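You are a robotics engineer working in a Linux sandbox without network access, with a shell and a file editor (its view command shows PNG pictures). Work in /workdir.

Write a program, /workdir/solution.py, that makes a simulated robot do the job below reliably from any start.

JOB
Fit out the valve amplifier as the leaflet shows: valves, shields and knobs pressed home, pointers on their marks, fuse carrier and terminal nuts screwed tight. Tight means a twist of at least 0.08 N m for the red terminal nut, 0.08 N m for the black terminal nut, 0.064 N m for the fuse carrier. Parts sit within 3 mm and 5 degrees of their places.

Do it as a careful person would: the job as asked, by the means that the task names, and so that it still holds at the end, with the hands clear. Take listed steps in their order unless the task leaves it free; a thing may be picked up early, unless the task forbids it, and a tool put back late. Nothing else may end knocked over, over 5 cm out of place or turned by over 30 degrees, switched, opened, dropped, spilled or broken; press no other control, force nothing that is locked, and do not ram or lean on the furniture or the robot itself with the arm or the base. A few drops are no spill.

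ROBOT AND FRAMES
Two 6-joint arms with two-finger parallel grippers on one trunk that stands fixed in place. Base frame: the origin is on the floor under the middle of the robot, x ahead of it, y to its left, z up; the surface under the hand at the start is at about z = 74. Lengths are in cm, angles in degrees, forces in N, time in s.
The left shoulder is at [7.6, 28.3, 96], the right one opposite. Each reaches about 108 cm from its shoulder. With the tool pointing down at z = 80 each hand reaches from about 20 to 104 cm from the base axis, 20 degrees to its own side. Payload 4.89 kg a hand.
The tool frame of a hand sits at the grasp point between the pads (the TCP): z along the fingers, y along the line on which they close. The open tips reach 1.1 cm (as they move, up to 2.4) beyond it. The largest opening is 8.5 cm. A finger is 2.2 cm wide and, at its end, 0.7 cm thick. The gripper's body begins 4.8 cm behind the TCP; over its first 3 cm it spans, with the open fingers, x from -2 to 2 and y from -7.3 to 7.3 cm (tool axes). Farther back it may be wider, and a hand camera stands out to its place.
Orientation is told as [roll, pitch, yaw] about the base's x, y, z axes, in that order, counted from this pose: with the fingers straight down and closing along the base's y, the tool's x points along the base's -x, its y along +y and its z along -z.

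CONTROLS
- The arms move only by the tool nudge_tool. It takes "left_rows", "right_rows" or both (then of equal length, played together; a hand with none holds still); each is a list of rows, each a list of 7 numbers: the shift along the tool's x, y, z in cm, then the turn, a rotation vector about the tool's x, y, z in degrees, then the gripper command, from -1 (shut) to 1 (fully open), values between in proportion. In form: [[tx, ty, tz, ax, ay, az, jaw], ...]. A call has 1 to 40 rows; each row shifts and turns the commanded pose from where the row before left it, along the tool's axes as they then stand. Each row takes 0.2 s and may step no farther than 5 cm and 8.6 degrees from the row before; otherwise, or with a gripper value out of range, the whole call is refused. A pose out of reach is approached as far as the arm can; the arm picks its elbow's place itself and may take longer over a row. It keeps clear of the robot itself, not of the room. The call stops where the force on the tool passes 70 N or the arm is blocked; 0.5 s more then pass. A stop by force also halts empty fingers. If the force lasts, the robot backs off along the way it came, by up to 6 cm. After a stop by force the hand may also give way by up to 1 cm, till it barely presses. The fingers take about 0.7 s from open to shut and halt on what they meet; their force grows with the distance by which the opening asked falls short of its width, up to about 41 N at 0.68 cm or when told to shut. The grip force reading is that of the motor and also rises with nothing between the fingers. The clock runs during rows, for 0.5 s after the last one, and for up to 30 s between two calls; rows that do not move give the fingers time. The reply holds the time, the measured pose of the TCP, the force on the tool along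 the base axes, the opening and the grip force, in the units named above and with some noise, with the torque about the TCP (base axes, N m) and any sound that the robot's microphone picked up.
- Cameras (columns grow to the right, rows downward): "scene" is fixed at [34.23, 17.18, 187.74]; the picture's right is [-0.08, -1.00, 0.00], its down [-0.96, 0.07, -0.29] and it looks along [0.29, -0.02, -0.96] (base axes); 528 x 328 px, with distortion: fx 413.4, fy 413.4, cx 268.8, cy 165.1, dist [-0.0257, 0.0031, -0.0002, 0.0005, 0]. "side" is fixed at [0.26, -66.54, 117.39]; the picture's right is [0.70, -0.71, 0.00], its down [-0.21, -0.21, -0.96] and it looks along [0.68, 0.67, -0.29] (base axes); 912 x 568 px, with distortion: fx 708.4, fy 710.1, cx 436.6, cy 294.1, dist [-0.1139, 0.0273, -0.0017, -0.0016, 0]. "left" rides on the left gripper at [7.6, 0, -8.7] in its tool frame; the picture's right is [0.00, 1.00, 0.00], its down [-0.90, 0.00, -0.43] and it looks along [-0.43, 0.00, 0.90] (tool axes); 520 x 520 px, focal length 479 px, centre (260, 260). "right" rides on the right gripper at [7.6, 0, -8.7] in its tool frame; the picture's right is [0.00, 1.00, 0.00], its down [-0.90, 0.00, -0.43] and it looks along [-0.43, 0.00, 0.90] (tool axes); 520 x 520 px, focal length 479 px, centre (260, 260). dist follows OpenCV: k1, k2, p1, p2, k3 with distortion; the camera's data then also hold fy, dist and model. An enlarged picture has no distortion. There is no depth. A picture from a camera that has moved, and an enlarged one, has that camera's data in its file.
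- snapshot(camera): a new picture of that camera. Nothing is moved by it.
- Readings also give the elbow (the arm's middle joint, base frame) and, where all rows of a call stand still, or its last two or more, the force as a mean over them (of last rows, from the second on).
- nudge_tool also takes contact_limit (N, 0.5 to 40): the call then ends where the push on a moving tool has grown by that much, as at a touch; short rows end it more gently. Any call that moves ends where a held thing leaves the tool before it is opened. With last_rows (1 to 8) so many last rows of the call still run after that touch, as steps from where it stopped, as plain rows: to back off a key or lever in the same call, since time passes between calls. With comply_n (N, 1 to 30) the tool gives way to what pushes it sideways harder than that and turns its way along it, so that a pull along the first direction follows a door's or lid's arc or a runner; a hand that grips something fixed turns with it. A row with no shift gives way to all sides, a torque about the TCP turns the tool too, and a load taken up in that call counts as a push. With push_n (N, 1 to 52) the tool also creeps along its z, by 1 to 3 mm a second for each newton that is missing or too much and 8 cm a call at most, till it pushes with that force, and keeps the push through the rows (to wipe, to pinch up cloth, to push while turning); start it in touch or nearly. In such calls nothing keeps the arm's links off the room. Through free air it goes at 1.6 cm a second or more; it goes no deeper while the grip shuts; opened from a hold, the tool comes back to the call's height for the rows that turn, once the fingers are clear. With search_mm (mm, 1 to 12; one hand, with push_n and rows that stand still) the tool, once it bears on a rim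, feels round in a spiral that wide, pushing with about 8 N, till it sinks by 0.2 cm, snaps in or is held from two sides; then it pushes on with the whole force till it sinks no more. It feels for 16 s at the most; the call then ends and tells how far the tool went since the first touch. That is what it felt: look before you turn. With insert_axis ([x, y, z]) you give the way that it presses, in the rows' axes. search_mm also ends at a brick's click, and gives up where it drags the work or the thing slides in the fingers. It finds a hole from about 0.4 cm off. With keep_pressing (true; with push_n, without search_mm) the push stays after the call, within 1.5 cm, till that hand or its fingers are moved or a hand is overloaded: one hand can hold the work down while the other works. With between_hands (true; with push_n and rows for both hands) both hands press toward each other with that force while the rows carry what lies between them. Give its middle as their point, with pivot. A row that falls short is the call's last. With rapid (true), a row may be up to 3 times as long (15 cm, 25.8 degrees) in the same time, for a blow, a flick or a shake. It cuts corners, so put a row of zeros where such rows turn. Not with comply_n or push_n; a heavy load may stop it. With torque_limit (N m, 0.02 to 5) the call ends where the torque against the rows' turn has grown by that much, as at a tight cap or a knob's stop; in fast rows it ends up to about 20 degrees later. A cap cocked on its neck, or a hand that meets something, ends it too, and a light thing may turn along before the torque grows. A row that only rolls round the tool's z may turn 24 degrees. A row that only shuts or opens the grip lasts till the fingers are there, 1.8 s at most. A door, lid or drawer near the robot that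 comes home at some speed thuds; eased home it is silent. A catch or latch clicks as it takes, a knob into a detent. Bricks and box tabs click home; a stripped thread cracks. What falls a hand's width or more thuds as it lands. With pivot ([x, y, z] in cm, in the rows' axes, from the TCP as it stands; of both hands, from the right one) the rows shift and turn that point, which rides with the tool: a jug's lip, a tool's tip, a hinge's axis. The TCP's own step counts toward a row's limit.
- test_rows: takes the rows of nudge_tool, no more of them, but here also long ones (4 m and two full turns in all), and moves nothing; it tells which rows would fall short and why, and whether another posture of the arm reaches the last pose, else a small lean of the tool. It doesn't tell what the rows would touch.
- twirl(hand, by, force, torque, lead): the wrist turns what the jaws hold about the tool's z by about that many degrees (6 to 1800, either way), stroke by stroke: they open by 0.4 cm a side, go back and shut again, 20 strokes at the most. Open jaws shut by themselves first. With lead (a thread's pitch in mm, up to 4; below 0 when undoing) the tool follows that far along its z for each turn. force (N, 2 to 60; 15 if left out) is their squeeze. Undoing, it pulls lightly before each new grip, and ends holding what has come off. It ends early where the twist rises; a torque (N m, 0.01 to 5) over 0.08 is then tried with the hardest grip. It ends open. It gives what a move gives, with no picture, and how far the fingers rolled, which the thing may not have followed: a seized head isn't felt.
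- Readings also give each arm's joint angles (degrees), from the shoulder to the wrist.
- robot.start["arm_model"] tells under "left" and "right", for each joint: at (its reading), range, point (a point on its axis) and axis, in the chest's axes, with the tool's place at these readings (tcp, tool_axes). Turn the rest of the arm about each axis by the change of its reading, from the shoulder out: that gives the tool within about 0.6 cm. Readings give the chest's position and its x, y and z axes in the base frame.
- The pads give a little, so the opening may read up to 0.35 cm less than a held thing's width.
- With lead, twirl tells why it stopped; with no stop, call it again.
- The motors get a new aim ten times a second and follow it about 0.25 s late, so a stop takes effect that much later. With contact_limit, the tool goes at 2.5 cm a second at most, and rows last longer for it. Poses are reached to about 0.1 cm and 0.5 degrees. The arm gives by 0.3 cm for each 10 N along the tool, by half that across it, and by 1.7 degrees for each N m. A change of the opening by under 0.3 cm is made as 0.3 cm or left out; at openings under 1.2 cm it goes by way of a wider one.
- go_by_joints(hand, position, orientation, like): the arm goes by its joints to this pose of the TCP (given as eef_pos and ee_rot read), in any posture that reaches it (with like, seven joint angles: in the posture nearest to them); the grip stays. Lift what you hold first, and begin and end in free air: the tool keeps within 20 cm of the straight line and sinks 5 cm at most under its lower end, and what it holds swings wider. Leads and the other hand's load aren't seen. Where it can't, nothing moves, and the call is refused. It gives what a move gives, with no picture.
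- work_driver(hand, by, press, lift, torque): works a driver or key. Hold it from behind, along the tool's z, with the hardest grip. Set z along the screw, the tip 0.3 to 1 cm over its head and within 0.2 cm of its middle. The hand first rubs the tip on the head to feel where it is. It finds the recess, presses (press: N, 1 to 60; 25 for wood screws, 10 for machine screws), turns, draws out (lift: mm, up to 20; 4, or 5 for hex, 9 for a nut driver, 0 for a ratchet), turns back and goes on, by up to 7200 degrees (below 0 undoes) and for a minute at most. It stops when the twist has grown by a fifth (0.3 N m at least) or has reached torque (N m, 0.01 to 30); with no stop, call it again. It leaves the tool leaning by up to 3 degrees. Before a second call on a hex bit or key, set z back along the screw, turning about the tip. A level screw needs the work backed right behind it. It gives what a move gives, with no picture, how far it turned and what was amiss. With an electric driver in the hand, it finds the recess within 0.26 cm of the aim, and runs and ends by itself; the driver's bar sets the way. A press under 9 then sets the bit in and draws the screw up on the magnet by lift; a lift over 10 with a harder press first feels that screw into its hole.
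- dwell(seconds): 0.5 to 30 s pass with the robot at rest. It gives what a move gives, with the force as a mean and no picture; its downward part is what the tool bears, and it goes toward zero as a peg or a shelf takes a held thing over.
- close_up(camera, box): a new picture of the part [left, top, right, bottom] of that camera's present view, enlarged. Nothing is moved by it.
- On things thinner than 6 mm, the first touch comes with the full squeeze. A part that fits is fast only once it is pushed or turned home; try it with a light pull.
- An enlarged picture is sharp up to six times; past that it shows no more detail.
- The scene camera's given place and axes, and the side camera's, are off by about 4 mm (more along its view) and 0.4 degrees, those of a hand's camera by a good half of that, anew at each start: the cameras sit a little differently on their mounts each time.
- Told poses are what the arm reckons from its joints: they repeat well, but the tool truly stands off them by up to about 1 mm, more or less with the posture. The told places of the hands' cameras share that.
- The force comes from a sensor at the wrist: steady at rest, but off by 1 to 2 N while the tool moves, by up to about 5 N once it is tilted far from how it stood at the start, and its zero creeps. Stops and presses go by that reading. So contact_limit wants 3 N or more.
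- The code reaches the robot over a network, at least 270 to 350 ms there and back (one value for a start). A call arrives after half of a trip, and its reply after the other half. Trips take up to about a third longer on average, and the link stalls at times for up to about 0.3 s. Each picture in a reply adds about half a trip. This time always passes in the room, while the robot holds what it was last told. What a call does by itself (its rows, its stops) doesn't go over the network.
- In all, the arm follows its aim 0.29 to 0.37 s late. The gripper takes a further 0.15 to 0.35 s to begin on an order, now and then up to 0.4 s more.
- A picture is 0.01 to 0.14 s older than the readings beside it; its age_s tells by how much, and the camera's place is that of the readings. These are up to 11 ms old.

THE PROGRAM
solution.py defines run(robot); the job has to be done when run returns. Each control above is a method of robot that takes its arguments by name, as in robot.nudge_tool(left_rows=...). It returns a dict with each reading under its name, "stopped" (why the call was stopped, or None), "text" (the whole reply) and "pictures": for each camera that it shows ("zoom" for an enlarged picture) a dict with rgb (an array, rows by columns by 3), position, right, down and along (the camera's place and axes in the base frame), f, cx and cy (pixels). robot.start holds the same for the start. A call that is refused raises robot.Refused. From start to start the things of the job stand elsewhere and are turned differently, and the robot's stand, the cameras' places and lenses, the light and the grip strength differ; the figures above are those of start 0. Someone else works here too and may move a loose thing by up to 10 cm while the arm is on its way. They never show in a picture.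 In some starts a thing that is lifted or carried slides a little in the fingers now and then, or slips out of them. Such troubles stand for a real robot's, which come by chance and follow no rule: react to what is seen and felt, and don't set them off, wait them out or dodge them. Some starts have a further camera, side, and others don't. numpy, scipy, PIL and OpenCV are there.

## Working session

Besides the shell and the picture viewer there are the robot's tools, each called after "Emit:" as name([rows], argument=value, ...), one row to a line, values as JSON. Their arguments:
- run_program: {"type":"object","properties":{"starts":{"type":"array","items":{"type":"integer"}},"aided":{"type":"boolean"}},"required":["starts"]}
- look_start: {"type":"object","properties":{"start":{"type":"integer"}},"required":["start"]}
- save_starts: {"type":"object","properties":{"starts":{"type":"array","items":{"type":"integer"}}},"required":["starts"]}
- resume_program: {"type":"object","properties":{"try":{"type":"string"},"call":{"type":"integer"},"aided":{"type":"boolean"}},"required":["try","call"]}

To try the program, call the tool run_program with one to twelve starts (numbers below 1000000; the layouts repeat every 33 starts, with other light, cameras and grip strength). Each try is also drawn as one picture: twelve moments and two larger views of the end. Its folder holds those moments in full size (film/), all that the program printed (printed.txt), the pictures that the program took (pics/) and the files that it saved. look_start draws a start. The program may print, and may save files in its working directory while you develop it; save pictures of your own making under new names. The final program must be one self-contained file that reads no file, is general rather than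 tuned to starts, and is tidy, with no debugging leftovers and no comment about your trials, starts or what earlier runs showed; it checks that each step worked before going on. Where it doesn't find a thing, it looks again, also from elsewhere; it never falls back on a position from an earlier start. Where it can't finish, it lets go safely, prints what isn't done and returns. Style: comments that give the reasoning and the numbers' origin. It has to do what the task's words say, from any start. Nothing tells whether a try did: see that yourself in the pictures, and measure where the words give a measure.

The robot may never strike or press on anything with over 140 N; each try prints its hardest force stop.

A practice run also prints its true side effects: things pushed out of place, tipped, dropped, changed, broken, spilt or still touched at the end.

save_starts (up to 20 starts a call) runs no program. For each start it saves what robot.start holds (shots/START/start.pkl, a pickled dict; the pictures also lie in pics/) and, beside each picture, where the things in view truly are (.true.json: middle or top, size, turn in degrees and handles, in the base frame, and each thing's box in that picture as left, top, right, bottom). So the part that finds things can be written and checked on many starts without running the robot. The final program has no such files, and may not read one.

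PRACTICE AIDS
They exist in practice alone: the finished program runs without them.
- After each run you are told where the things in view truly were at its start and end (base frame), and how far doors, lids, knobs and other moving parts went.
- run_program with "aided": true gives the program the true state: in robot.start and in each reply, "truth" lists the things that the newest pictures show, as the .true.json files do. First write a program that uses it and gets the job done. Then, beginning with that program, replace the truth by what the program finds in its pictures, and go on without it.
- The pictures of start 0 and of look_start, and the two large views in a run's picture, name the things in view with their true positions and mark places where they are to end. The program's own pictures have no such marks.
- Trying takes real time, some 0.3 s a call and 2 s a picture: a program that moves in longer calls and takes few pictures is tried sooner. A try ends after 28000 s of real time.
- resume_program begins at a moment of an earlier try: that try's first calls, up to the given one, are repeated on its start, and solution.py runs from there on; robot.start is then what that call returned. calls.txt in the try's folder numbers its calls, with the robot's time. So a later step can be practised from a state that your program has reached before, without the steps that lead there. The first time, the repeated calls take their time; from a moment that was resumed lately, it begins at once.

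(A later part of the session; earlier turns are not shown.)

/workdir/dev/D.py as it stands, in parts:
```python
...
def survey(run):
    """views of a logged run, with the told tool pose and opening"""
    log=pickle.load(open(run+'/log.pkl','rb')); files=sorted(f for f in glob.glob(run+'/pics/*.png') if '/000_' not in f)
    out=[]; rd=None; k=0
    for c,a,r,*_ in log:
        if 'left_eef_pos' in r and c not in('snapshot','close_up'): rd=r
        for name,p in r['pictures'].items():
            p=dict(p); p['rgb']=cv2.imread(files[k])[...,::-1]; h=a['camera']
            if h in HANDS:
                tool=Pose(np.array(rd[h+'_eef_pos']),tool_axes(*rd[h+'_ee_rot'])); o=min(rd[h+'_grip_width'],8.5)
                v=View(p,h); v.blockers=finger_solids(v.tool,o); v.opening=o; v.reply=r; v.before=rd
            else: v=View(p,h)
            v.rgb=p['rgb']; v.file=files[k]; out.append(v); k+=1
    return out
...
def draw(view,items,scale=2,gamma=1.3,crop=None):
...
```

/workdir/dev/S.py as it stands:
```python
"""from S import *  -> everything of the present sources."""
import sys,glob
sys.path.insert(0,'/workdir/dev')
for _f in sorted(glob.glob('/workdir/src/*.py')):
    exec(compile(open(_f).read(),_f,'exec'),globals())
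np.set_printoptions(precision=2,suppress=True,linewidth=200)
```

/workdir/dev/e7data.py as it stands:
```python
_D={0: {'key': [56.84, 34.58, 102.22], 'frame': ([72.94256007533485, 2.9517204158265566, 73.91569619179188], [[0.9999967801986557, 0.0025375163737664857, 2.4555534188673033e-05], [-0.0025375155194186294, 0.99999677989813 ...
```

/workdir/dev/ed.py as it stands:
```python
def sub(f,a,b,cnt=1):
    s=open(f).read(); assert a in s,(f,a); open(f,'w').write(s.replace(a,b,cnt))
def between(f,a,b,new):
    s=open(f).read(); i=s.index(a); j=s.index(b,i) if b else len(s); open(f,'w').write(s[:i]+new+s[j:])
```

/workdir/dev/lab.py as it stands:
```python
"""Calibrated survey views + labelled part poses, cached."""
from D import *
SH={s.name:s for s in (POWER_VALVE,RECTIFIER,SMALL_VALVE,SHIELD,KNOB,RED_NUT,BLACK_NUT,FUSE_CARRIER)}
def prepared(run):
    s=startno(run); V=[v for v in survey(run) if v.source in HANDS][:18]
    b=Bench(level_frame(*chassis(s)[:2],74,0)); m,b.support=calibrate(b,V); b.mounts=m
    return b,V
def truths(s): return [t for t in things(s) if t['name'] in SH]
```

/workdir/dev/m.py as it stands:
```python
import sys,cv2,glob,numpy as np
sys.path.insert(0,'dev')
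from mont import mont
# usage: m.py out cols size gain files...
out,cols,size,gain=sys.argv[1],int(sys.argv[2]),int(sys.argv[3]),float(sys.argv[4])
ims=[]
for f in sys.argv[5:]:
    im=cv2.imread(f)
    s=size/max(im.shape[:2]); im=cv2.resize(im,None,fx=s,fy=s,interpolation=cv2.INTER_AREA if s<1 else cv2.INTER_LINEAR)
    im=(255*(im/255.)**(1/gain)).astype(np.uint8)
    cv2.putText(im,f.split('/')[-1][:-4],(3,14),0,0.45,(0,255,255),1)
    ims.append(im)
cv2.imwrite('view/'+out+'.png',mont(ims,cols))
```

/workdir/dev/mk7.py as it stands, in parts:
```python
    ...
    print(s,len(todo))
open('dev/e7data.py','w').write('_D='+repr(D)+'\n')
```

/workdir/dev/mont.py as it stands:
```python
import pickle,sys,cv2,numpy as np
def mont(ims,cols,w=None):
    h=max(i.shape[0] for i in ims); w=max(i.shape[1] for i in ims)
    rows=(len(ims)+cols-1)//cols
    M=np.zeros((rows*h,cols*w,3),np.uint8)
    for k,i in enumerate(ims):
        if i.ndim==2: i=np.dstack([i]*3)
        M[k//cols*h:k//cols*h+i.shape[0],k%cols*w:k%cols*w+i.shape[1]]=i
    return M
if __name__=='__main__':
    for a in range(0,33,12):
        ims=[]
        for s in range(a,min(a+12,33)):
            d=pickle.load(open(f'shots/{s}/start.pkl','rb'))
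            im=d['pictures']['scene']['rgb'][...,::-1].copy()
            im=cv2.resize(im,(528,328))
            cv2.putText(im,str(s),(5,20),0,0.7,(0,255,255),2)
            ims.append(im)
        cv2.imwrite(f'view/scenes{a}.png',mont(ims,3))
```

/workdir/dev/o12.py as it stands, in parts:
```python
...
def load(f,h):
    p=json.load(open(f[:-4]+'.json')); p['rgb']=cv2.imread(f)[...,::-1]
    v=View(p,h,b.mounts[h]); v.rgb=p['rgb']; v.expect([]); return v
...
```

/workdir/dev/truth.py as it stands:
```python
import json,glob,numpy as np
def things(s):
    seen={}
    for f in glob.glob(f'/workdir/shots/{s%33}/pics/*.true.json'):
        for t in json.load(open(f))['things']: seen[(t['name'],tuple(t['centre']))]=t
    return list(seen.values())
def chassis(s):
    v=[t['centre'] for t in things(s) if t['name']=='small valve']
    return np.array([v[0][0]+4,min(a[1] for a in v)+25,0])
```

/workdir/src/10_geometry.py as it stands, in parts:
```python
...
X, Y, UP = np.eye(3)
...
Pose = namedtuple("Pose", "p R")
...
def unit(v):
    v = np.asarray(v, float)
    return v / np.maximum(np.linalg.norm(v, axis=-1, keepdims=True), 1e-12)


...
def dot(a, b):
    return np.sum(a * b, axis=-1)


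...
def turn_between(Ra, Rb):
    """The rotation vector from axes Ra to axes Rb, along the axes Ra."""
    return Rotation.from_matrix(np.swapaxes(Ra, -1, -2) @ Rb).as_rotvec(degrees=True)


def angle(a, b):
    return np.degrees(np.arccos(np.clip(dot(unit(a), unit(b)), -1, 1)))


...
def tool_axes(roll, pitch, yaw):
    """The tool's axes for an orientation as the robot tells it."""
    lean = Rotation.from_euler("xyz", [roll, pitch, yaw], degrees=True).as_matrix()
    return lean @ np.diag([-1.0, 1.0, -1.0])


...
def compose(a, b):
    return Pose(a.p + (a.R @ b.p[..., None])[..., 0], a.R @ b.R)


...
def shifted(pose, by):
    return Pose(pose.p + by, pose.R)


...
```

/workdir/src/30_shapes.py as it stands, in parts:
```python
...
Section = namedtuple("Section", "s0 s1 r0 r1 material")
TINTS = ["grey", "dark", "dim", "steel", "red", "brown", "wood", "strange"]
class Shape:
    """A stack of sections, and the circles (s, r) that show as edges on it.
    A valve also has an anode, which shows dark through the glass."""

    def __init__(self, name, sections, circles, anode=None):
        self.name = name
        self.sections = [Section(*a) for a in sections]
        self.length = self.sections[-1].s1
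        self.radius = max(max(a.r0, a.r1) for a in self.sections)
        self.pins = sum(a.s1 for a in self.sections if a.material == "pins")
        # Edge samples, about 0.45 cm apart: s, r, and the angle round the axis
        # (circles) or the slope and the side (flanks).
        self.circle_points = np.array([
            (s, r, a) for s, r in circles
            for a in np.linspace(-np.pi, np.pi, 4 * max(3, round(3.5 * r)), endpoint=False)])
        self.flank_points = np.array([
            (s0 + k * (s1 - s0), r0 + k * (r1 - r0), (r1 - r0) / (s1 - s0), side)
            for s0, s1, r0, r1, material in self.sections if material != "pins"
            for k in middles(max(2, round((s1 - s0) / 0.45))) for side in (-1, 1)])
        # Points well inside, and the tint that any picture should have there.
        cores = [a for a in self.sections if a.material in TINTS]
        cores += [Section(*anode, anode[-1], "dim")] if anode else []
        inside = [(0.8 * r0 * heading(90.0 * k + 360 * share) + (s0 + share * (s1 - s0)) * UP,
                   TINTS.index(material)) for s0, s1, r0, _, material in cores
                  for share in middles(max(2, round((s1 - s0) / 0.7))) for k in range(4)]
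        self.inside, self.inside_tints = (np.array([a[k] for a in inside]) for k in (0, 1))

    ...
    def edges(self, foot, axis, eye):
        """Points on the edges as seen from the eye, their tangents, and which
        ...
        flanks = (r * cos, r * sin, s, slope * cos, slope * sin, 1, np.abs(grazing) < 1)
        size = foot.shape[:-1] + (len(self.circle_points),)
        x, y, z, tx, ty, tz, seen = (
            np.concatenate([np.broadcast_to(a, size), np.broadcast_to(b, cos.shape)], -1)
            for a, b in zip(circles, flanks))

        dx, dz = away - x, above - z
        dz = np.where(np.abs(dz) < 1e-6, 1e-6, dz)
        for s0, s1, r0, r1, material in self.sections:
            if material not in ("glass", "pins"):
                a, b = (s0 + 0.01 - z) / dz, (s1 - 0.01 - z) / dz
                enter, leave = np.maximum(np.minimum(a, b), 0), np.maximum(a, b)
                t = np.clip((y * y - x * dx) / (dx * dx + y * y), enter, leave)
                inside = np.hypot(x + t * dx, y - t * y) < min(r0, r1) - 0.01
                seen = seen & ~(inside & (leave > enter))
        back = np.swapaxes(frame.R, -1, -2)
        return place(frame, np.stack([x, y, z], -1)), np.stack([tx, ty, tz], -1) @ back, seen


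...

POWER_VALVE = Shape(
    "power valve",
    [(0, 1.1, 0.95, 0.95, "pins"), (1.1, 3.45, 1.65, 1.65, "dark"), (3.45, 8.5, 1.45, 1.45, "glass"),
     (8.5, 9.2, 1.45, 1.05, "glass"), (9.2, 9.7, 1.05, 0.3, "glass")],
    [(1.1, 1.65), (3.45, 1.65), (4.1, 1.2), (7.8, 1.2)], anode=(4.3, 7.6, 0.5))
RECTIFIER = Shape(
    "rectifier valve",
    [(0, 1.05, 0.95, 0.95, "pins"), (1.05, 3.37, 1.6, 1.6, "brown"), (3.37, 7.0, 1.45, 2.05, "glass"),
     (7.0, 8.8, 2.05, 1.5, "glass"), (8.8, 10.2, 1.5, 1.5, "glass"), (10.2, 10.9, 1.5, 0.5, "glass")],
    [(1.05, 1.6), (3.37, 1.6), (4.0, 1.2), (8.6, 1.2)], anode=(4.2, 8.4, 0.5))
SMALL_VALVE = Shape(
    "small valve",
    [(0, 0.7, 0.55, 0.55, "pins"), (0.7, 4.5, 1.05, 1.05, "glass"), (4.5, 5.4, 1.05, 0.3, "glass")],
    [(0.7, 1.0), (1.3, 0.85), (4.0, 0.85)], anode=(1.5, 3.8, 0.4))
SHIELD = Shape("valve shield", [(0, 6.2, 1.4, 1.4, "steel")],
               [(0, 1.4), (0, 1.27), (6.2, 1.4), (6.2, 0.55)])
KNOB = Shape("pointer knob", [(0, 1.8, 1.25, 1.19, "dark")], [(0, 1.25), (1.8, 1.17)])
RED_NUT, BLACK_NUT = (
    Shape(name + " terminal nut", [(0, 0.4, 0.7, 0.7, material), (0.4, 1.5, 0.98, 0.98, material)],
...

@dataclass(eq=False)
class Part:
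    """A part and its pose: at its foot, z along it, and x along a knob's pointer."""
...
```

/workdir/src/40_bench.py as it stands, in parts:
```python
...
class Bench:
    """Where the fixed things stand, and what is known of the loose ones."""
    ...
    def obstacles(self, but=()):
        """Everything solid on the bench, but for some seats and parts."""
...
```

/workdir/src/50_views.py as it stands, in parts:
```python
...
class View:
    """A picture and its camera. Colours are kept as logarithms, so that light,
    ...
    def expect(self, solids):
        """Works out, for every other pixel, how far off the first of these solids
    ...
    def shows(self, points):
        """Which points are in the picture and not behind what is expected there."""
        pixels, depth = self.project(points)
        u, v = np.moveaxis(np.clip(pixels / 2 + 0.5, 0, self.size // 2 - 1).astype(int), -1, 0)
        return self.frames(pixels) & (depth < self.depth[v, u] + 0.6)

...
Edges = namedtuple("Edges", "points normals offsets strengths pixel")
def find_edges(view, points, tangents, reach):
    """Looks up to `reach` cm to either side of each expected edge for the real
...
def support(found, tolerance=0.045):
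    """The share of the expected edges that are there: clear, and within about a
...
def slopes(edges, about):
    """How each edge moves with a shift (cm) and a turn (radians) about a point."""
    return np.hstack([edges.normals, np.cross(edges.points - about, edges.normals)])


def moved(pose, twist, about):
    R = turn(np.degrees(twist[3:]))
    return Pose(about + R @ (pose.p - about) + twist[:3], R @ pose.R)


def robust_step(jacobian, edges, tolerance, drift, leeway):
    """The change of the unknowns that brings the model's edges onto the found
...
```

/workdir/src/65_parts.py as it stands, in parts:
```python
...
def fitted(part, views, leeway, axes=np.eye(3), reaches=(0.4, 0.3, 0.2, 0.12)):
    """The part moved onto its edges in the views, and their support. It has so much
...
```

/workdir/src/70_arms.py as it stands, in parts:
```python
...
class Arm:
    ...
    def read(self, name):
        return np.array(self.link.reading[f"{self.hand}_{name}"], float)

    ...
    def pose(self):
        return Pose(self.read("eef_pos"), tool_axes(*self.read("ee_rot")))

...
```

```bash
cd /workdir && sed -i "s/        if 'left_eef_pos' in r and c not in/        if c=='note': note=a; continue\n        if 'left_eef_pos' in r and c not in/; s/v.rgb=p\['rgb'\]; v.file/v.note=note; v.rgb=p['rgb']; v.file/; s/out=\[\]; rd=None; k=0/out=[]; rd=None; k=0; note=None/" dev/D.py && python - <<'E'
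import sys; sys.path.insert(0,'dev')
from lab import *
np.set_printoptions(precision=2)
for s in (0,7):
    log=pickle.load(open(f'runs/009_start{s}/log.pkl','rb'))
    for i,e in enumerate(log[:32]):
        if e[0]=='note':
            P=[Pose(np.array(x[2]['left_eef_pos']),tool_axes(*x[2]['left_ee_rot'])) for x in log[i-4:i]]
            p=log[i+1][2]['pictures']['zoom']; p['rgb']=np.zeros((4,4,3)); t=View(p,'left').tool
            print(s,*[(a.p-P[-1].p,turn_between(P[-1].R,a.R)) for a in P[:-1]+[t]])
E
python dev/m.py a 12 160 1.3 $(ls runs/009_start0/pics/*zoom.png) $(ls runs/009_start7/pics/*zoom.png) 2>&1 | sed 's/array//g'
```

```text
0 (array([ 0.01,  0.01, -0.02]), array([0., 0., 0.])) (array([0., 0., 0.]), array([0., 0., 0.])) (array([0., 0., 0.]), array([0., 0., 0.])) (array([ 0.06, -0.05, -0.02]), array([-0.02,  0.05, -0.04]))
0 (array([0., 0., 0.]), array([0.02, 0.01, 0.05])) (array([0.  , 0.01, 0.  ]), array([0., 0., 0.])) (array([0., 0., 0.]), array([0., 0., 0.])) (array([ 0.01, -0.08, -0.  ]), array([ 0.03,  0.1 , -0.03]))
0 (array([ 0.  ,  0.02, -0.03]), array([0., 0., 0.])) (array([0., 0., 0.]), array([0., 0., 0.])) (array([0., 0., 0.]), array([0., 0., 0.])) (array([-0.01, -0.09,  0.01]), array([-0.02,  0.1 , -0.09]))
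0 (array([ 0.  , -0.01,  0.  ]), array([0., 0., 0.])) (array([0., 0., 0.]), array([0., 0., 0.])) (array([0., 0., 0.]), array([0., 0., 0.])) (array([ 0.04, -0.03,  0.04]), array([-0.11,  0.02, -0.02]))
0 (array([0.  , 0.02, 0.  ]), array([-0.03, -0.01, -0.09])) (array([ 0.  ,  0.  , -0.01]), array([0., 0., 0.])) (array([0., 0., 0.]), array([0., 0., 0.])) (array([-0.01, -0.08,  0.03]), array([ 0.07, -0.03, -0.06]))
7 (array([ 0.  ,  0.01, -0.01]), array([0., 0., 0.])) (array([0., 0., 0.]), array([0., 0., 0.])) (array([0., 0., 0.]), array([0., 0., 0.])) (array([-0.05,  0.08,  0.02]), array([ 0.06, -0.05,  0.06]))
7 (array([ 0.  ,  0.01, -0.02]), array([-0.1, -0. , -0. ])) (array([0., 0., 0.]), array([0., 0., 0.])) (array([0., 0., 0.]), array([0., 0., 0.])) (array([-0.08,  0.08, -0.03]), array([0.06, 0.04, 0.06]))
7 (array([ 0.  , -0.01,  0.02]), array([ 0.1, -0. , -0. ])) (array([ 0.  , -0.01,  0.  ]), array([0., 0., 0.])) (array([0., 0., 0.]), array([0., 0., 0.])) (array([-0.05,  0.08,  0.03]), array([0.12, 0.02, 0.02]))
7 (array([0.  , 0.  , 0.01]), array([ 0.06, -0.01,  0.08])) (array([0., 0., 0.]), array([0., 0., 0.])) (array([0., 0., 0.]), array([0., 0., 0.])) (array([-0.  ,  0.03,  0.05]), array([0.01, 0.01, 0.07]))
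7 (array([ 0.  ,  0.01, -0.02]), array([0., 0., 0.])) (array([0., 0., 0.]), array([0., 0., 0.])) (array([0., 0., 0.]), array([0., 0., 0.])) (array([-0.03,  0.03,  0.03]), array([0.02, 0.07, 0.08]))
```

View /workdir/view/a.png

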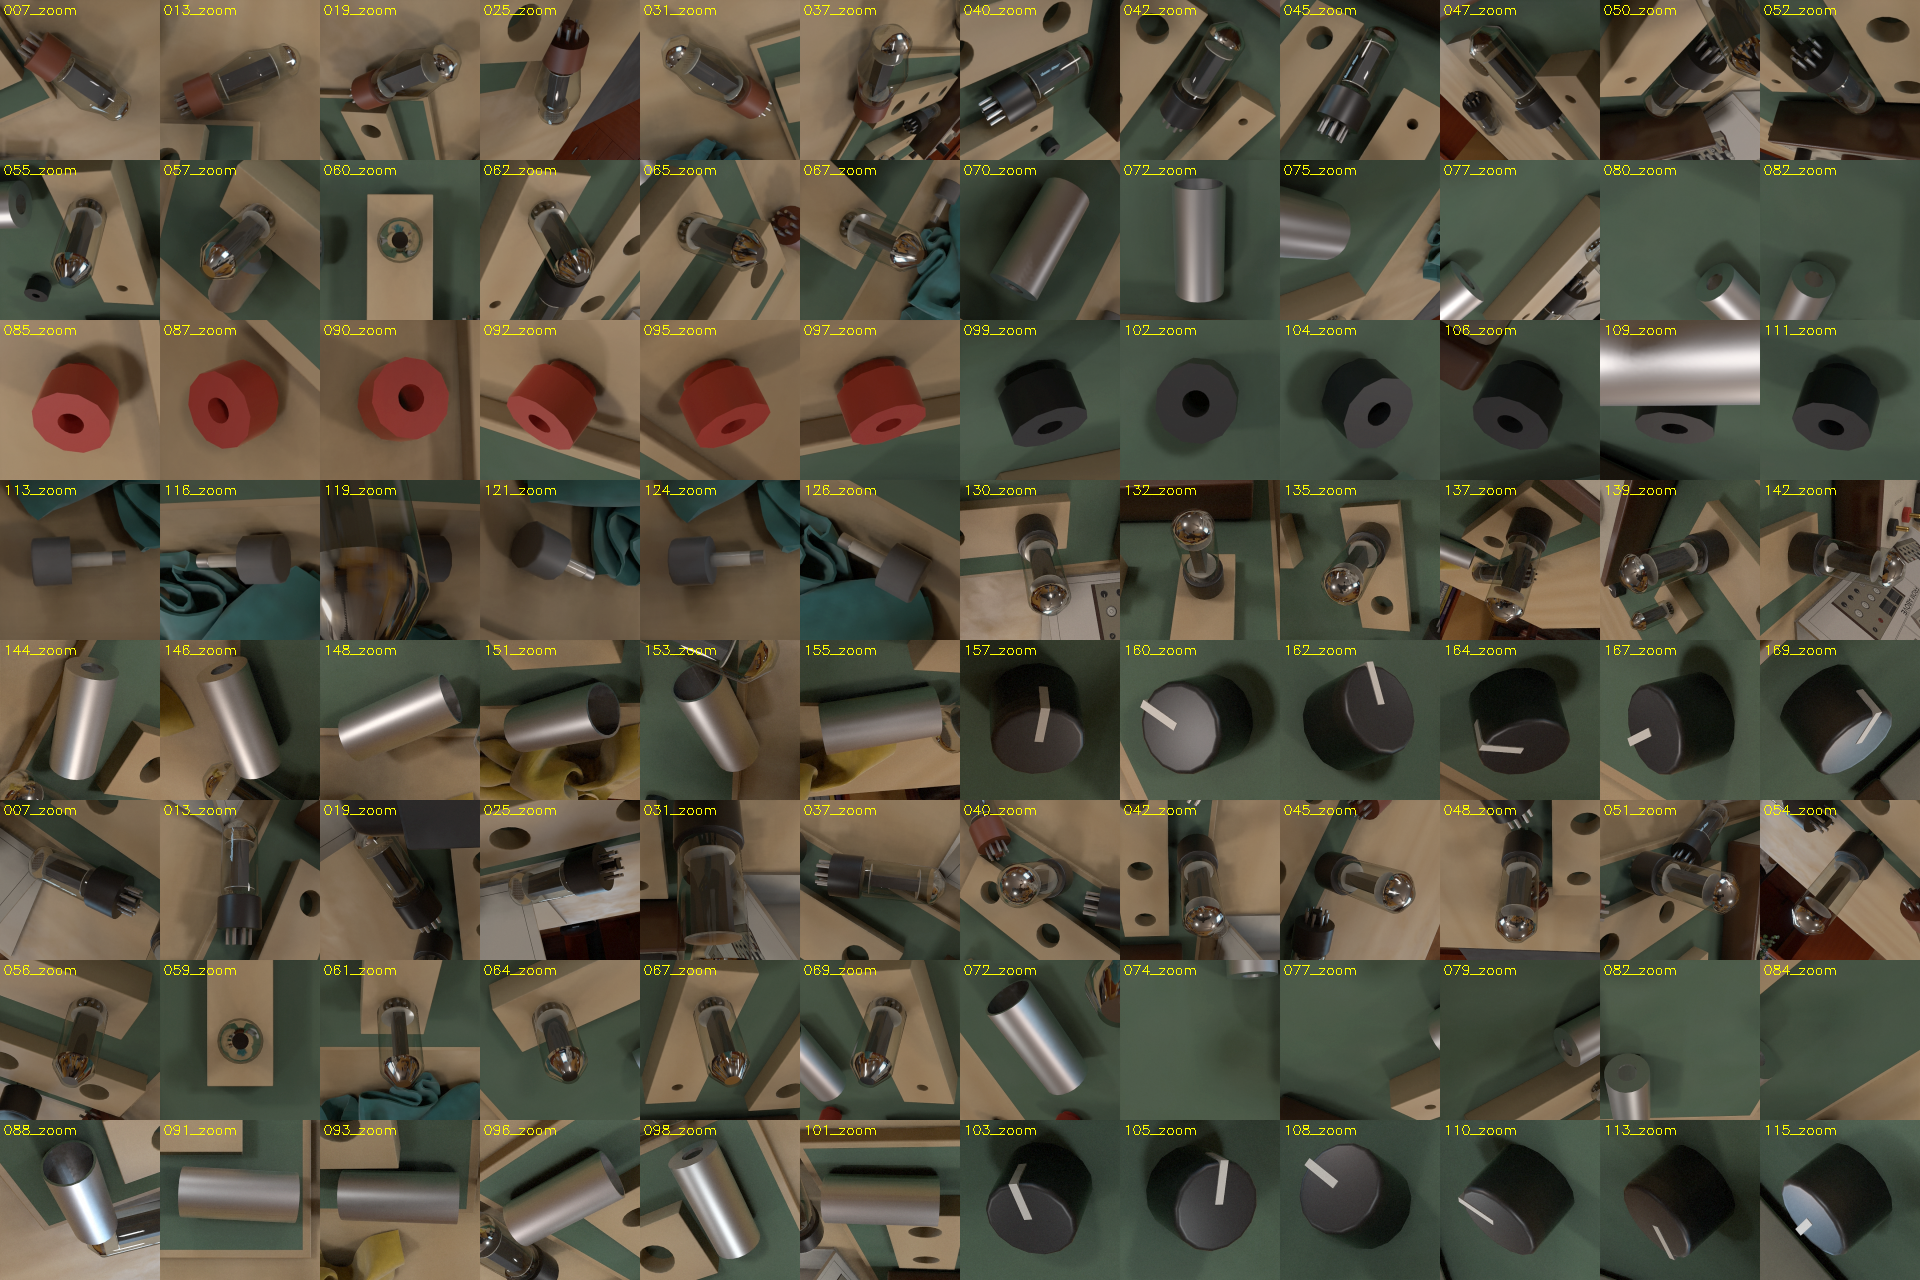

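```bash
cd /workdir && python - <<'E'
import sys; sys.path.insert(0,'dev')
from ed import *
f='src/30_shapes.py'
sub(f,'''    A valve also has an anode, which shows dark through the glass."""

    def __init__(self, name, sections, circles, anode=None):
        self.name = name
        self.sections = [Section(*a) for a in sections]
''','''    Through a valve's glass show its dim anode and the mirror inside its dome."""

    def __init__(self, name, sections, circles, within=()):
        self.name = name
        self.sections = [Section(*a) for a in sections]
        pieces = self.sections + [Section(*a) for a in within]
        self.opaque = [a for a in pieces if a.material not in ("glass", "dome", "pins")]
''')
sub(f,'''in self.sections if material != "pins"
            for k''','''in pieces if material not in ("pins", "dome", "dim")
            for k''')
sub(f,'''        cores = [a for a in self.sections if a.material in TINTS]
        cores += [Section(*anode, anode[-1], "dim")] if anode else []
''','')
sub(f,"for s0, s1, r0, _, material in cores\n","for s0, s1, r0, _, material in pieces if material in TINTS\n")
between(f,'        for s0, s1, r0, r1, material in self.sections:\n            if material not in','        back = np.swapaxes','''        for s0, s1, r0, r1, _ in self.opaque:
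            a, b = (s0 + 0.01 - z) / dz, (s1 - 0.01 - z) / dz
            enter, leave = np.maximum(np.minimum(a, b), 0), np.maximum(a, b)
            t = np.clip((y * y - x * dx) / (dx * dx + y * y), enter, leave)
            radius = r0 + (r1 - r0) * np.clip((z + t * dz - s0) / (s1 - s0), 0, 1)
            inside = np.hypot(x + t * dx, y - t * y) < radius - 0.02
            seen = seen & ~(inside & (leave > enter))
''')
between(f,'POWER_VALVE = Shape(','SHIELD = ','''POWER_VALVE = Shape(
    "power valve",
    [(0, 1.1, 0.95, 0.95, "pins"), (1.1, 3.45, 1.65, 1.65, "dark"), (3.45, 8.5, 1.45, 1.45, "glass"),
     (8.5, 9.2, 1.45, 1.05, "dome"), (9.2, 9.7, 1.05, 0.3, "dome")],
    [(1.1, 1.65), (3.45, 1.65), (4.1, 1.2), (7.8, 1.2), (8.7, 1.25)],
    [(4.2, 7.7, 0.55, 0.55, "dim"), (8.7, 9.25, 1.25, 0.85, "mirror")])
RECTIFIER = Shape(
    "rectifier valve",
    [(0, 1.1, 0.95, 0.95, "pins"), (1.1, 3.45, 1.6, 1.6, "brown"), (3.45, 7.0, 1.45, 2.05, "glass"),
     (7.0, 8.8, 2.05, 1.5, "glass"), (8.8, 10.2, 1.5, 1.5, "glass"), (10.2, 10.9, 1.5, 0.5, "dome")],
    [(1.1, 1.6), (3.45, 1.6), (4.05, 1.2), (8.65, 1.2), (9.9, 1.2)],
    [(4.2, 8.5, 0.55, 0.55, "dim"), (9.9, 10.45, 1.2, 0.8, "mirror")])
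SMALL_VALVE = Shape(
    "small valve",
    [(0, 0.7, 0.55, 0.55, "pins"), (0.7, 4.5, 1.05, 1.05, "glass"), (4.5, 5.4, 1.05, 0.3, "dome")],
    [(0.7, 1.0), (1.35, 0.8), (4.3, 0.9), (5.3, 0.3)],
    [(1.45, 3.9, 0.45, 0.45, "dim"), (4.3, 5.3, 0.9, 0.3, "mirror")])
''')
E
cat > dev/ba4.py <<'E'
from lab import *
import ast,re
exec(open('dev/e7data.py').read())
P_=lambda a:Pose(np.array(a[0]),np.array(a[1]))
inst={}
for s in (0,4,5,7):
    d=_D[s]; b=Bench(P_(d['frame'])); b.leaflet=P_(d['leaflet']); b.parts=[Part(SH[n],P_((p,R))) for n,p,R in d['parts']]
    for v in survey(f'runs/009_start{s}'):
        v.camera=compose(v.told,P_(d['mounts'][v.source])); part=b.parts[v.note['part']]; v.expect(b.obstacles([part]))
        inst.setdefault((s,v.note['part']),(part,[]))[1].append(v)
def flip(p): return replace(p,pose=Pose(p.pose.p+p.axis*p.shape.length,p.pose.R*[1,-1,-1]))
name=sys.argv[1]; sh=[x for n,x in SH.items() if name in n]
items=[]
for k,(p,V) in inst.items():
    if p.shape in sh:
        p,sc=max((fitted(q,V,[.3]*6,reaches=(.4,.3,.2,.1,.07)) for q in ((p,flip(p)) if p.shape.length<7 and p.shape!=SMALL_VALVE else (p,))),key=lambda a:a[1]); print(k,round(sc,2),end='; ')
        if sc>.42: items.append([p,V])
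print()
sh=sh[0]; C=sh.circle_points; F=sh.flank_points
circles=list(dict.fromkeys(map(tuple,C[:,:2]))); ci=np.array([circles.index(tuple(a)) for a in C[:,:2]])
# flank sections: consecutive runs with the same slope/offset
key=[(round(a[2],4),round(a[1]-a[2]*a[0],4)) for a in F]; fl=list(dict.fromkeys(key)); fi=np.array([fl.index(k) for k in key])
fs=np.array([(F[fi==j,0].min(),F[fi==j,0].max()) for j in range(len(fl))]); share=(F[:,0]-fs[fi,0])/(fs[fi,1]-fs[fi,0])
nS=2*len(circles)+2*len(fl); nV=sum(len(V) for _,V in items); N=nS+6*len(items)+3*nV
leeway=np.r_[[.15]*nS,[1]*6*len(items),[.06]*3*nV]; leeway[0]=1e-4; drift=np.zeros(N); C0=C.copy(); F0=F.copy()
for reach in (.25,.2,.15,.1,.08,.06,.05,.05):
    C[:,0]=C0[:,0]+drift[2*ci]; C[:,1]=C0[:,1]+drift[2*ci+1]; o=2*len(circles); F[:,1]=F0[:,1]+drift[o+2*fi]*(1-share)+drift[o+2*fi+1]*share
    J=[];E=[];iv=0;IDX=[]
    for ii,(p,V) in enumerate(items):
        for v in V:
            own=slice(nS+6*len(items)+3*iv,nS+6*len(items)+3*iv+3); iv+=1
            if not hasattr(v,'c0'): v.c0=v.camera
            v.camera=shifted(v.c0,drift[own]); P,T,k=sh.edges(p.pose.p,p.axis,v.camera.p); k=k&v.shows(P); idx=np.nonzero(k)[0]
            if len(idx)<6: continue
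            e=find_edges(v,P[k],T[k],reach); j=np.zeros((len(idx),N)); j[:,nS+6*ii:nS+6*ii+6]=slopes(e,p.middle); j[:,own]=-e.normals
            q=P[k]-p.pose.p; rad=dot(unit(q-dot(q,p.axis)[:,None]*p.axis),e.normals); ax=e.normals@p.axis
            for r,i in enumerate(idx):
                if i<len(C): j[r,2*ci[i]]=ax[r]; j[r,2*ci[i]+1]=rad[r]
                else: i-=len(C); j[r,o+2*fi[i]]=rad[r]*(1-share[i]); j[r,o+2*fi[i]+1]=rad[r]*share[i]
            J.append(j);E.append(e);IDX.append(np.r_[ci,len(circles)+fi][idx])
    st=robust_step(np.vstack(J),E,reach/2,drift,leeway); drift+=st
    for ii,it in enumerate(items): it[0]=replace(it[0],pose=moved(it[0].pose,st[nS+6*ii:nS+6*ii+6],it[0].middle))
IDX=np.concatenate(IDX); EE=Edges(*[np.concatenate([e[k] for e in E]) for k in range(5)]); sup=lambda i:round(support([Edges(*[a[IDX==i] for a in EE])],.02),2)
np.set_printoptions(precision=3)
for i,c in enumerate(circles): print(' circle',np.array(c),'->',c+drift[2*i:2*i+2],sup(i))
for j in range(len(fl)): r=fl[j][1]+fl[j][0]*fs[j]; print(' flank s',fs[j],'r',r,'->',r+drift[o+2*j:o+2*j+2],sup(len(circles)+j))
print(' own sd',drift[nS+6*len(items):].std().round(3),[ (np.round(p.pose.p[2],2).item(),np.round(angle(p.axis,UP),1).item()) for p,_ in items])
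ims=[]
for p,V in items[:2]:
    for v in V:
        P,T,k=sh.edges(p.pose.p,p.axis,v.camera.p); ims.append(cv2.resize(draw(v,[(P[k],(0,255,255))],scale=1),(330,330),interpolation=cv2.INTER_AREA))
cv2.imwrite(f'view/ba_{name}.png',mont(ims[:6],6))
E
(for n in power rect small shield; do echo $n; python dev/ba4.py $n; done) > /tmp/a 2>&1 & (for n in knob nut fuse; do echo $n; python dev/ba4.py $n; done) > /tmp/b 2>&1; wait; cat /tmp/a /tmp/b; python -c "
import cv2,numpy as np
cv2.imwrite('view/a.png',np.vstack([cv2.imread(f'view/ba_{n}.png') for n in 'power rect small knob fuse'.split()]))"
```

```text
power
numpy/_core/fromnumeric.py:3860: RuntimeWarning: Mean of empty slice.
  return _methods._mean(a, axis=axis, dtype=dtype,
numpy/_core/_methods.py:144: RuntimeWarning: invalid value encountered in scalar divide
  ret = ret.dtype.type(ret / rcount)
(0, 1) 0.54; (0, 3) 0.65; (4, 1) 0.57; (7, 1) 0.55; (7, 2) 0.66; 
 circle [1.1  1.65] -> [1.1   1.634] 0.74
 circle [3.45 1.65] -> [3.45 1.65] nan
 circle [4.1 1.2] -> [3.986 1.162] 0.69
 circle [7.8 1.2] -> [7.622 1.158] 0.64
 circle [8.7  1.25] -> [8.597 1.346] 0.61
 flank s [1.335 3.215] r [1.65 1.65] -> [1.63  1.631] 0.75
 flank s [3.68 8.27] r [1.45 1.45] -> [1.448 1.449] 0.73
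 flank s [8.837 9.113] r [1.15 0.95] -> [1.146 1.005] 0.48
 own sd 0.02 [(76.51, 92.1), (75.03, 0.1), (75.76, 92.1), (76.81, 97.4), (74.76, 0.1)]
rect
(0, 0) 0.58; (4, 0) 0.59; (5, 0) 0.64; 
 circle [1.1 1.6] -> [1.1   1.629] 0.78
 circle [3.45 1.6 ] -> [3.361 1.623] 0.59
 circle [4.05 1.2 ] -> [3.979 1.205] 0.67
 circle [8.65 1.2 ] -> [8.519 1.198] 0.6
 circle [9.9 1.2] -> [9.785 1.388] 0.5
 flank s [1.335 3.215] r [1.6 1.6] -> [1.628 1.631] 0.77
 flank s [3.672 6.778] r [1.487 2.012] -> [1.495 2.055] 0.72
 flank s [7.225 8.575] r [1.981 1.568] -> [2.014 1.605] 0.68
 flank s [9.033 9.967] r [1.5 1.5] -> [1.497 1.491] 0.64
 flank s [10.037 10.312] r [1.1 0.9] -> [1.183 0.98 ] 0.46
 own sd 0.02 [(75.58, 86.7), (75.61, 86.7), (75.2, 0.1)]
small
(0, 5) 0.55; (5, 5) 0.52; (7, 5) 0.58; 
 circle [0.7 1. ] -> [0.7   1.037] 0.5
 circle [1.35 0.8 ] -> [1.09  0.849] 0.57
 circle [4.3 0.9] -> [4.057 0.869] 0.51
 circle [5.3 0.3] -> [5.169 0.352] 0.8
 flank s [0.938 4.263] r [1.05 1.05] -> [1.05  1.042] 0.78
 flank s [4.55 5.05] r [0.75 0.45] -> [0.754 0.44 ] 0.66
 own sd 0.023 [(76.6, 0.1), (76.62, 0.0), (76.57, 0.3)]
shield
numpy/_core/fromnumeric.py:3860: RuntimeWarning: Mean of empty slice.
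  return _methods._mean(a, axis=axis, dtype=dtype,
numpy/_core/_methods.py:144: RuntimeWarning: invalid value encountered in scalar divide
  ret = ret.dtype.type(ret / rcount)
(0, 6) 0.33; (0, 8) 0.72; (4, 6) 0.69; (4, 8) 0.67; (5, 6) 0.64; (5, 8) 0.74; (7, 6) 0.26; (7, 8) 0.73; 
 circle [0.  1.4] -> [0.    1.244] 0.81
 circle [0.   1.27] -> [0.    1.243] 0.82
 circle [6.2 1.4] -> [6.2 1.4] nan
 circle [6.2  0.55] -> [6.173 0.583] 0.47
 flank s [0.221 5.979] r [1.4 1.4] -> [1.386 1.384] 0.83
 own sd 0.021 [(76.08, 89.9), (76.17, 90.1), (76.09, 90.5), (76.25, 90.4), (76.12, 89.9), (76.11, 89.9)]
knob
(0, 9) 0.69; (5, 9) 0.42; (5, 10) 0.7; (7, 9) 0.74; 
 circle [0.   1.25] -> [0.    1.232] 0.8
 circle [1.8  1.17] -> [1.773 1.189] 0.61
 flank s [0.225 1.575] r [1.243 1.198] -> [1.241 1.236] 0.76
 own sd 0.022 [(74.73, 0.6), (74.77, 1.3), (74.75, 0.8)]
nut
(0, 12) 0.81; (0, 13) 0.78; (4, 13) 0.74; 
 circle [0.  0.7] -> [0.    0.695] 0.79
 circle [0.   0.34] -> [-0.001  0.327] 0.93
 circle [0.4  0.98] -> [0.396 0.977] 0.73
 circle [1.5  0.98] -> [1.498 0.978] 0.81
 circle [1.5  0.34] -> [1.503 0.326] 0.92
 flank s [0.1 0.3] r [0.7 0.7] -> [0.7   0.705] 0.68
 flank s [0.675 1.225] r [0.98 0.98] -> [0.988 0.99 ] 0.77
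 own sd 0.019 [(74.01, 0.3), (74.78, 0.3), (74.93, 90.2)]
fuse
numpy/_core/fromnumeric.py:3860: RuntimeWarning: Mean of empty slice.
  return _methods._mean(a, axis=axis, dtype=dtype,
numpy/_core/_methods.py:144: RuntimeWarning: invalid value encountered in scalar divide
  ret = ret.dtype.type(ret / rcount)
(0, 14) 0.71; (4, 14) 0.67; 
 circle [0.   0.25] -> [-0.     0.269] 0.69
 circle [2.  0.9] -> [2.001 0.875] 0.71
 circle [3.4  0.88] -> [3.4  0.88] nan
 flank s [0.25 1.75] r [0.25 0.25] -> [0.27  0.262] 0.83
 flank s [2.233 3.167] r [0.9 0.9] -> [0.889 0.888] 0.76
 own sd 0.013 [(74.86, 89.8), (75.69, 90.0)]
```

```bash
cd /workdir && python - <<'E'
import sys; sys.path.insert(0,'dev')
from ed import *
f='src/30_shapes.py'
between(f,'POWER_VALVE = Shape(','@dataclass(eq=False)','''POWER_VALVE = Shape(
    "power valve",
    [(0, 1.1, 0.95, 0.95, "pins"), (1.1, 3.35, 1.63, 1.63, "dark"), (3.35, 8.6, 1.45, 1.45, "glass"),
     (8.6, 9.3, 1.45, 1.05, "dome"), (9.3, 9.7, 1.05, 0.3, "dome")],
    [(1.1, 1.63), (3.35, 1.63), (3.98, 1.16), (7.62, 1.16), (8.6, 1.34)],
    [(4.1, 7.5, 0.55, 0.55, "dim"), (8.6, 9.2, 1.3, 0.95, "mirror")])
RECTIFIER = Shape(
    "rectifier valve",
    [(0, 1.1, 0.95, 0.95, "pins"), (1.1, 3.35, 1.63, 1.63, "brown"), (3.35, 6.97, 1.44, 2.09, "glass"),
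     (6.97, 8.93, 2.09, 1.5, "glass"), (8.93, 9.9, 1.5, 1.5, "glass"), (9.9, 10.9, 1.5, 0.6, "dome")],
    [(1.1, 1.63), (3.35, 1.63), (3.98, 1.2), (8.52, 1.2), (9.79, 1.39)],
    [(4.1, 8.4, 0.55, 0.55, "dim"), (9.8, 10.4, 1.35, 0.92, "mirror")])
SMALL_VALVE = Shape(
    "small valve",
    [(0, 0.7, 0.55, 0.55, "pins"), (0.7, 4.5, 1.05, 1.05, "glass"), (4.5, 5.4, 1.05, 0.4, "dome")],
    [(0.9, 1.04), (1.29, 0.85), (4.26, 0.87), (5.37, 0.35)],
    [(1.4, 3.9, 0.45, 0.45, "dim"), (4.45, 5.37, 0.92, 0.35, "mirror")])
SHIELD = Shape("valve shield", [(0, 6.2, 1.385, 1.385, "steel")],
               [(0, 1.385), (0, 1.245), (6.2, 1.385), (6.2, 0.58)])
KNOB = Shape("pointer knob", [(0, 1.8, 1.235, 1.235, "dark")], [(0, 1.235), (1.8, 1.19)])
RED_NUT, BLACK_NUT = (
    Shape(name + " terminal nut", [(0, 0.4, 0.7, 0.7, material), (0.4, 1.5, 0.98, 0.98, material)],
          [(0, 0.7), (0, 0.33), (0.4, 0.98), (1.5, 0.98), (1.5, 0.33)])
    for name, material in (("red", "red"), ("black", "dark")))
FUSE_CARRIER = Shape("fuse carrier", [(0, 2.0, 0.265, 0.265, "steel"), (2.0, 3.4, 0.885, 0.885, "grey")],
                     [(0, 0.265), (2.0, 0.885), (3.4, 0.85)])


''')
s=open('dev/ba4.py').read()
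s=s.replace("drift=np.zeros(N);","drift=np.zeros(N); sh.opaque=[a._replace(s0=a.s0+.06,s1=a.s1-.06) for a in sh.opaque];")
open('dev/ba4.py','w').write(s)
E
(for n in power rect small ; do echo $n; python dev/ba4.py $n; done) > /tmp/a 2>&1 & (for n in shield knob fuse; do echo $n; python dev/ba4.py $n; done) > /tmp/b 2>&1; wait; cat /tmp/a /tmp/b; python -c "
import cv2,numpy as np
cv2.imwrite('view/a.png',np.vstack([cv2.imread(f'view/ba_{n}.png') for n in 'power rect small knob'.split()]))"
```

```text
power
(0, 1) 0.65; (0, 3) 0.71; (4, 1) 0.64; (7, 1) 0.66; (7, 2) 0.72; 
 circle [1.1  1.63] -> [1.1   1.634] 0.74
 circle [3.35 1.63] -> [3.348 1.622] 0.6
 circle [3.98 1.16] -> [3.984 1.16 ] 0.67
 circle [7.62 1.16] -> [7.622 1.157] 0.63
 circle [8.6  1.34] -> [8.596 1.345] 0.59
 flank s [1.325 3.125] r [1.63 1.63] -> [1.629 1.627] 0.76
 flank s [3.569 8.381] r [1.45 1.45] -> [1.448 1.447] 0.71
 flank s [8.75 9.05] r [1.213 1.038] -> [1.254 1.067] 0.53
 own sd 0.02 [(76.51, 92.1), (75.02, 0.1), (75.76, 92.1), (76.82, 97.5), (74.75, 0.0)]
rect
(0, 0) 0.65; (4, 0) 0.62; (5, 0) 0.67; 
 circle [1.1  1.63] -> [1.1   1.629] 0.78
 circle [3.35 1.63] -> [3.359 1.622] 0.54
 circle [3.98 1.2 ] -> [3.979 1.205] 0.66
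 circle [8.52 1.2 ] -> [8.519 1.198] 0.6
 circle [9.79 1.39] -> [9.787 1.391] 0.53
 flank s [1.325 3.125] r [1.63 1.63] -> [1.629 1.632] 0.78
 flank s [3.576 6.744] r [1.481 2.05 ] -> [1.476 2.051] 0.71
 flank s [7.215 8.685] r [2.016 1.574] -> [2.019 1.57 ] 0.68
 flank s [9.172 9.658] r [1.5 1.5] -> [1.496 1.497] 0.69
 flank s [ 9.95 10.25] r [1.242 1.027] -> [1.276 1.029] 0.48
 own sd 0.02 [(75.58, 86.7), (75.6, 86.7), (75.2, 0.1)]
small
(0, 5) 0.6; (5, 5) 0.53; (7, 5) 0.63; 
 circle [0.9  1.04] -> [0.9  1.04] 0.51
 circle [1.29 0.85] -> [1.285 0.848] 0.59
 circle [4.26 0.87] -> [4.138 0.882] 0.55
 circle [5.37 0.35] -> [5.322 0.357] 0.42
 flank s [0.938 4.263] r [1.05 1.05] -> [1.047 1.047] 0.79
 flank s [4.68 5.14] r [0.777 0.492] -> [0.606 0.527] 0.73
 own sd 0.017 [(76.4, 0.0), (76.5, 0.0), (76.37, 0.2)]
shield
(0, 6) 0.34; (0, 8) 0.76; (4, 6) 0.75; (4, 8) 0.69; (5, 6) 0.67; (5, 8) 0.74; (7, 6) 0.26; (7, 8) 0.75; 
 circle [0.    1.385] -> [0.    1.244] 0.79
 circle [0.    1.245] -> [0.    1.244] 0.8
 circle [6.2   1.385] -> [6.188 1.376] 0.71
 circle [6.2  0.58] -> [6.187 0.585] 0.8
 flank s [0.221 5.979] r [1.385 1.385] -> [1.386 1.384] 0.82
 own sd 0.028 [(76.09, 89.9), (76.15, 90.2), (76.09, 90.4), (76.24, 90.4), (76.15, 89.8), (76.12, 89.9)]
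knob
(0, 9) 0.7; (5, 9) 0.44; (5, 10) 0.73; (7, 9) 0.75; 
 circle [0.    1.235] -> [0.    1.231] 0.65
 circle [1.8  1.19] -> [1.768 1.195] 0.6
 flank s [0.225 1.575] r [1.235 1.235] -> [1.236 1.237] 0.61
 own sd 0.028 [(74.73, 0.8), (75.23, 96.5), (74.76, 1.2), (74.75, 0.5)]
fuse
(0, 14) 0.75; (4, 14) 0.7; 
 circle [0.    0.265] -> [0.    0.268] 0.68
 circle [2.    0.885] -> [2.001 0.875] 0.71
 circle [3.4  0.85] -> [3.377 0.855] 0.64
 flank s [0.25 1.75] r [0.265 0.265] -> [0.27  0.262] 0.82
 flank s [2.233 3.167] r [0.885 0.885] -> [0.888 0.889] 0.76
 own sd 0.015 [(74.88, 89.8), (75.69, 89.9)]
```

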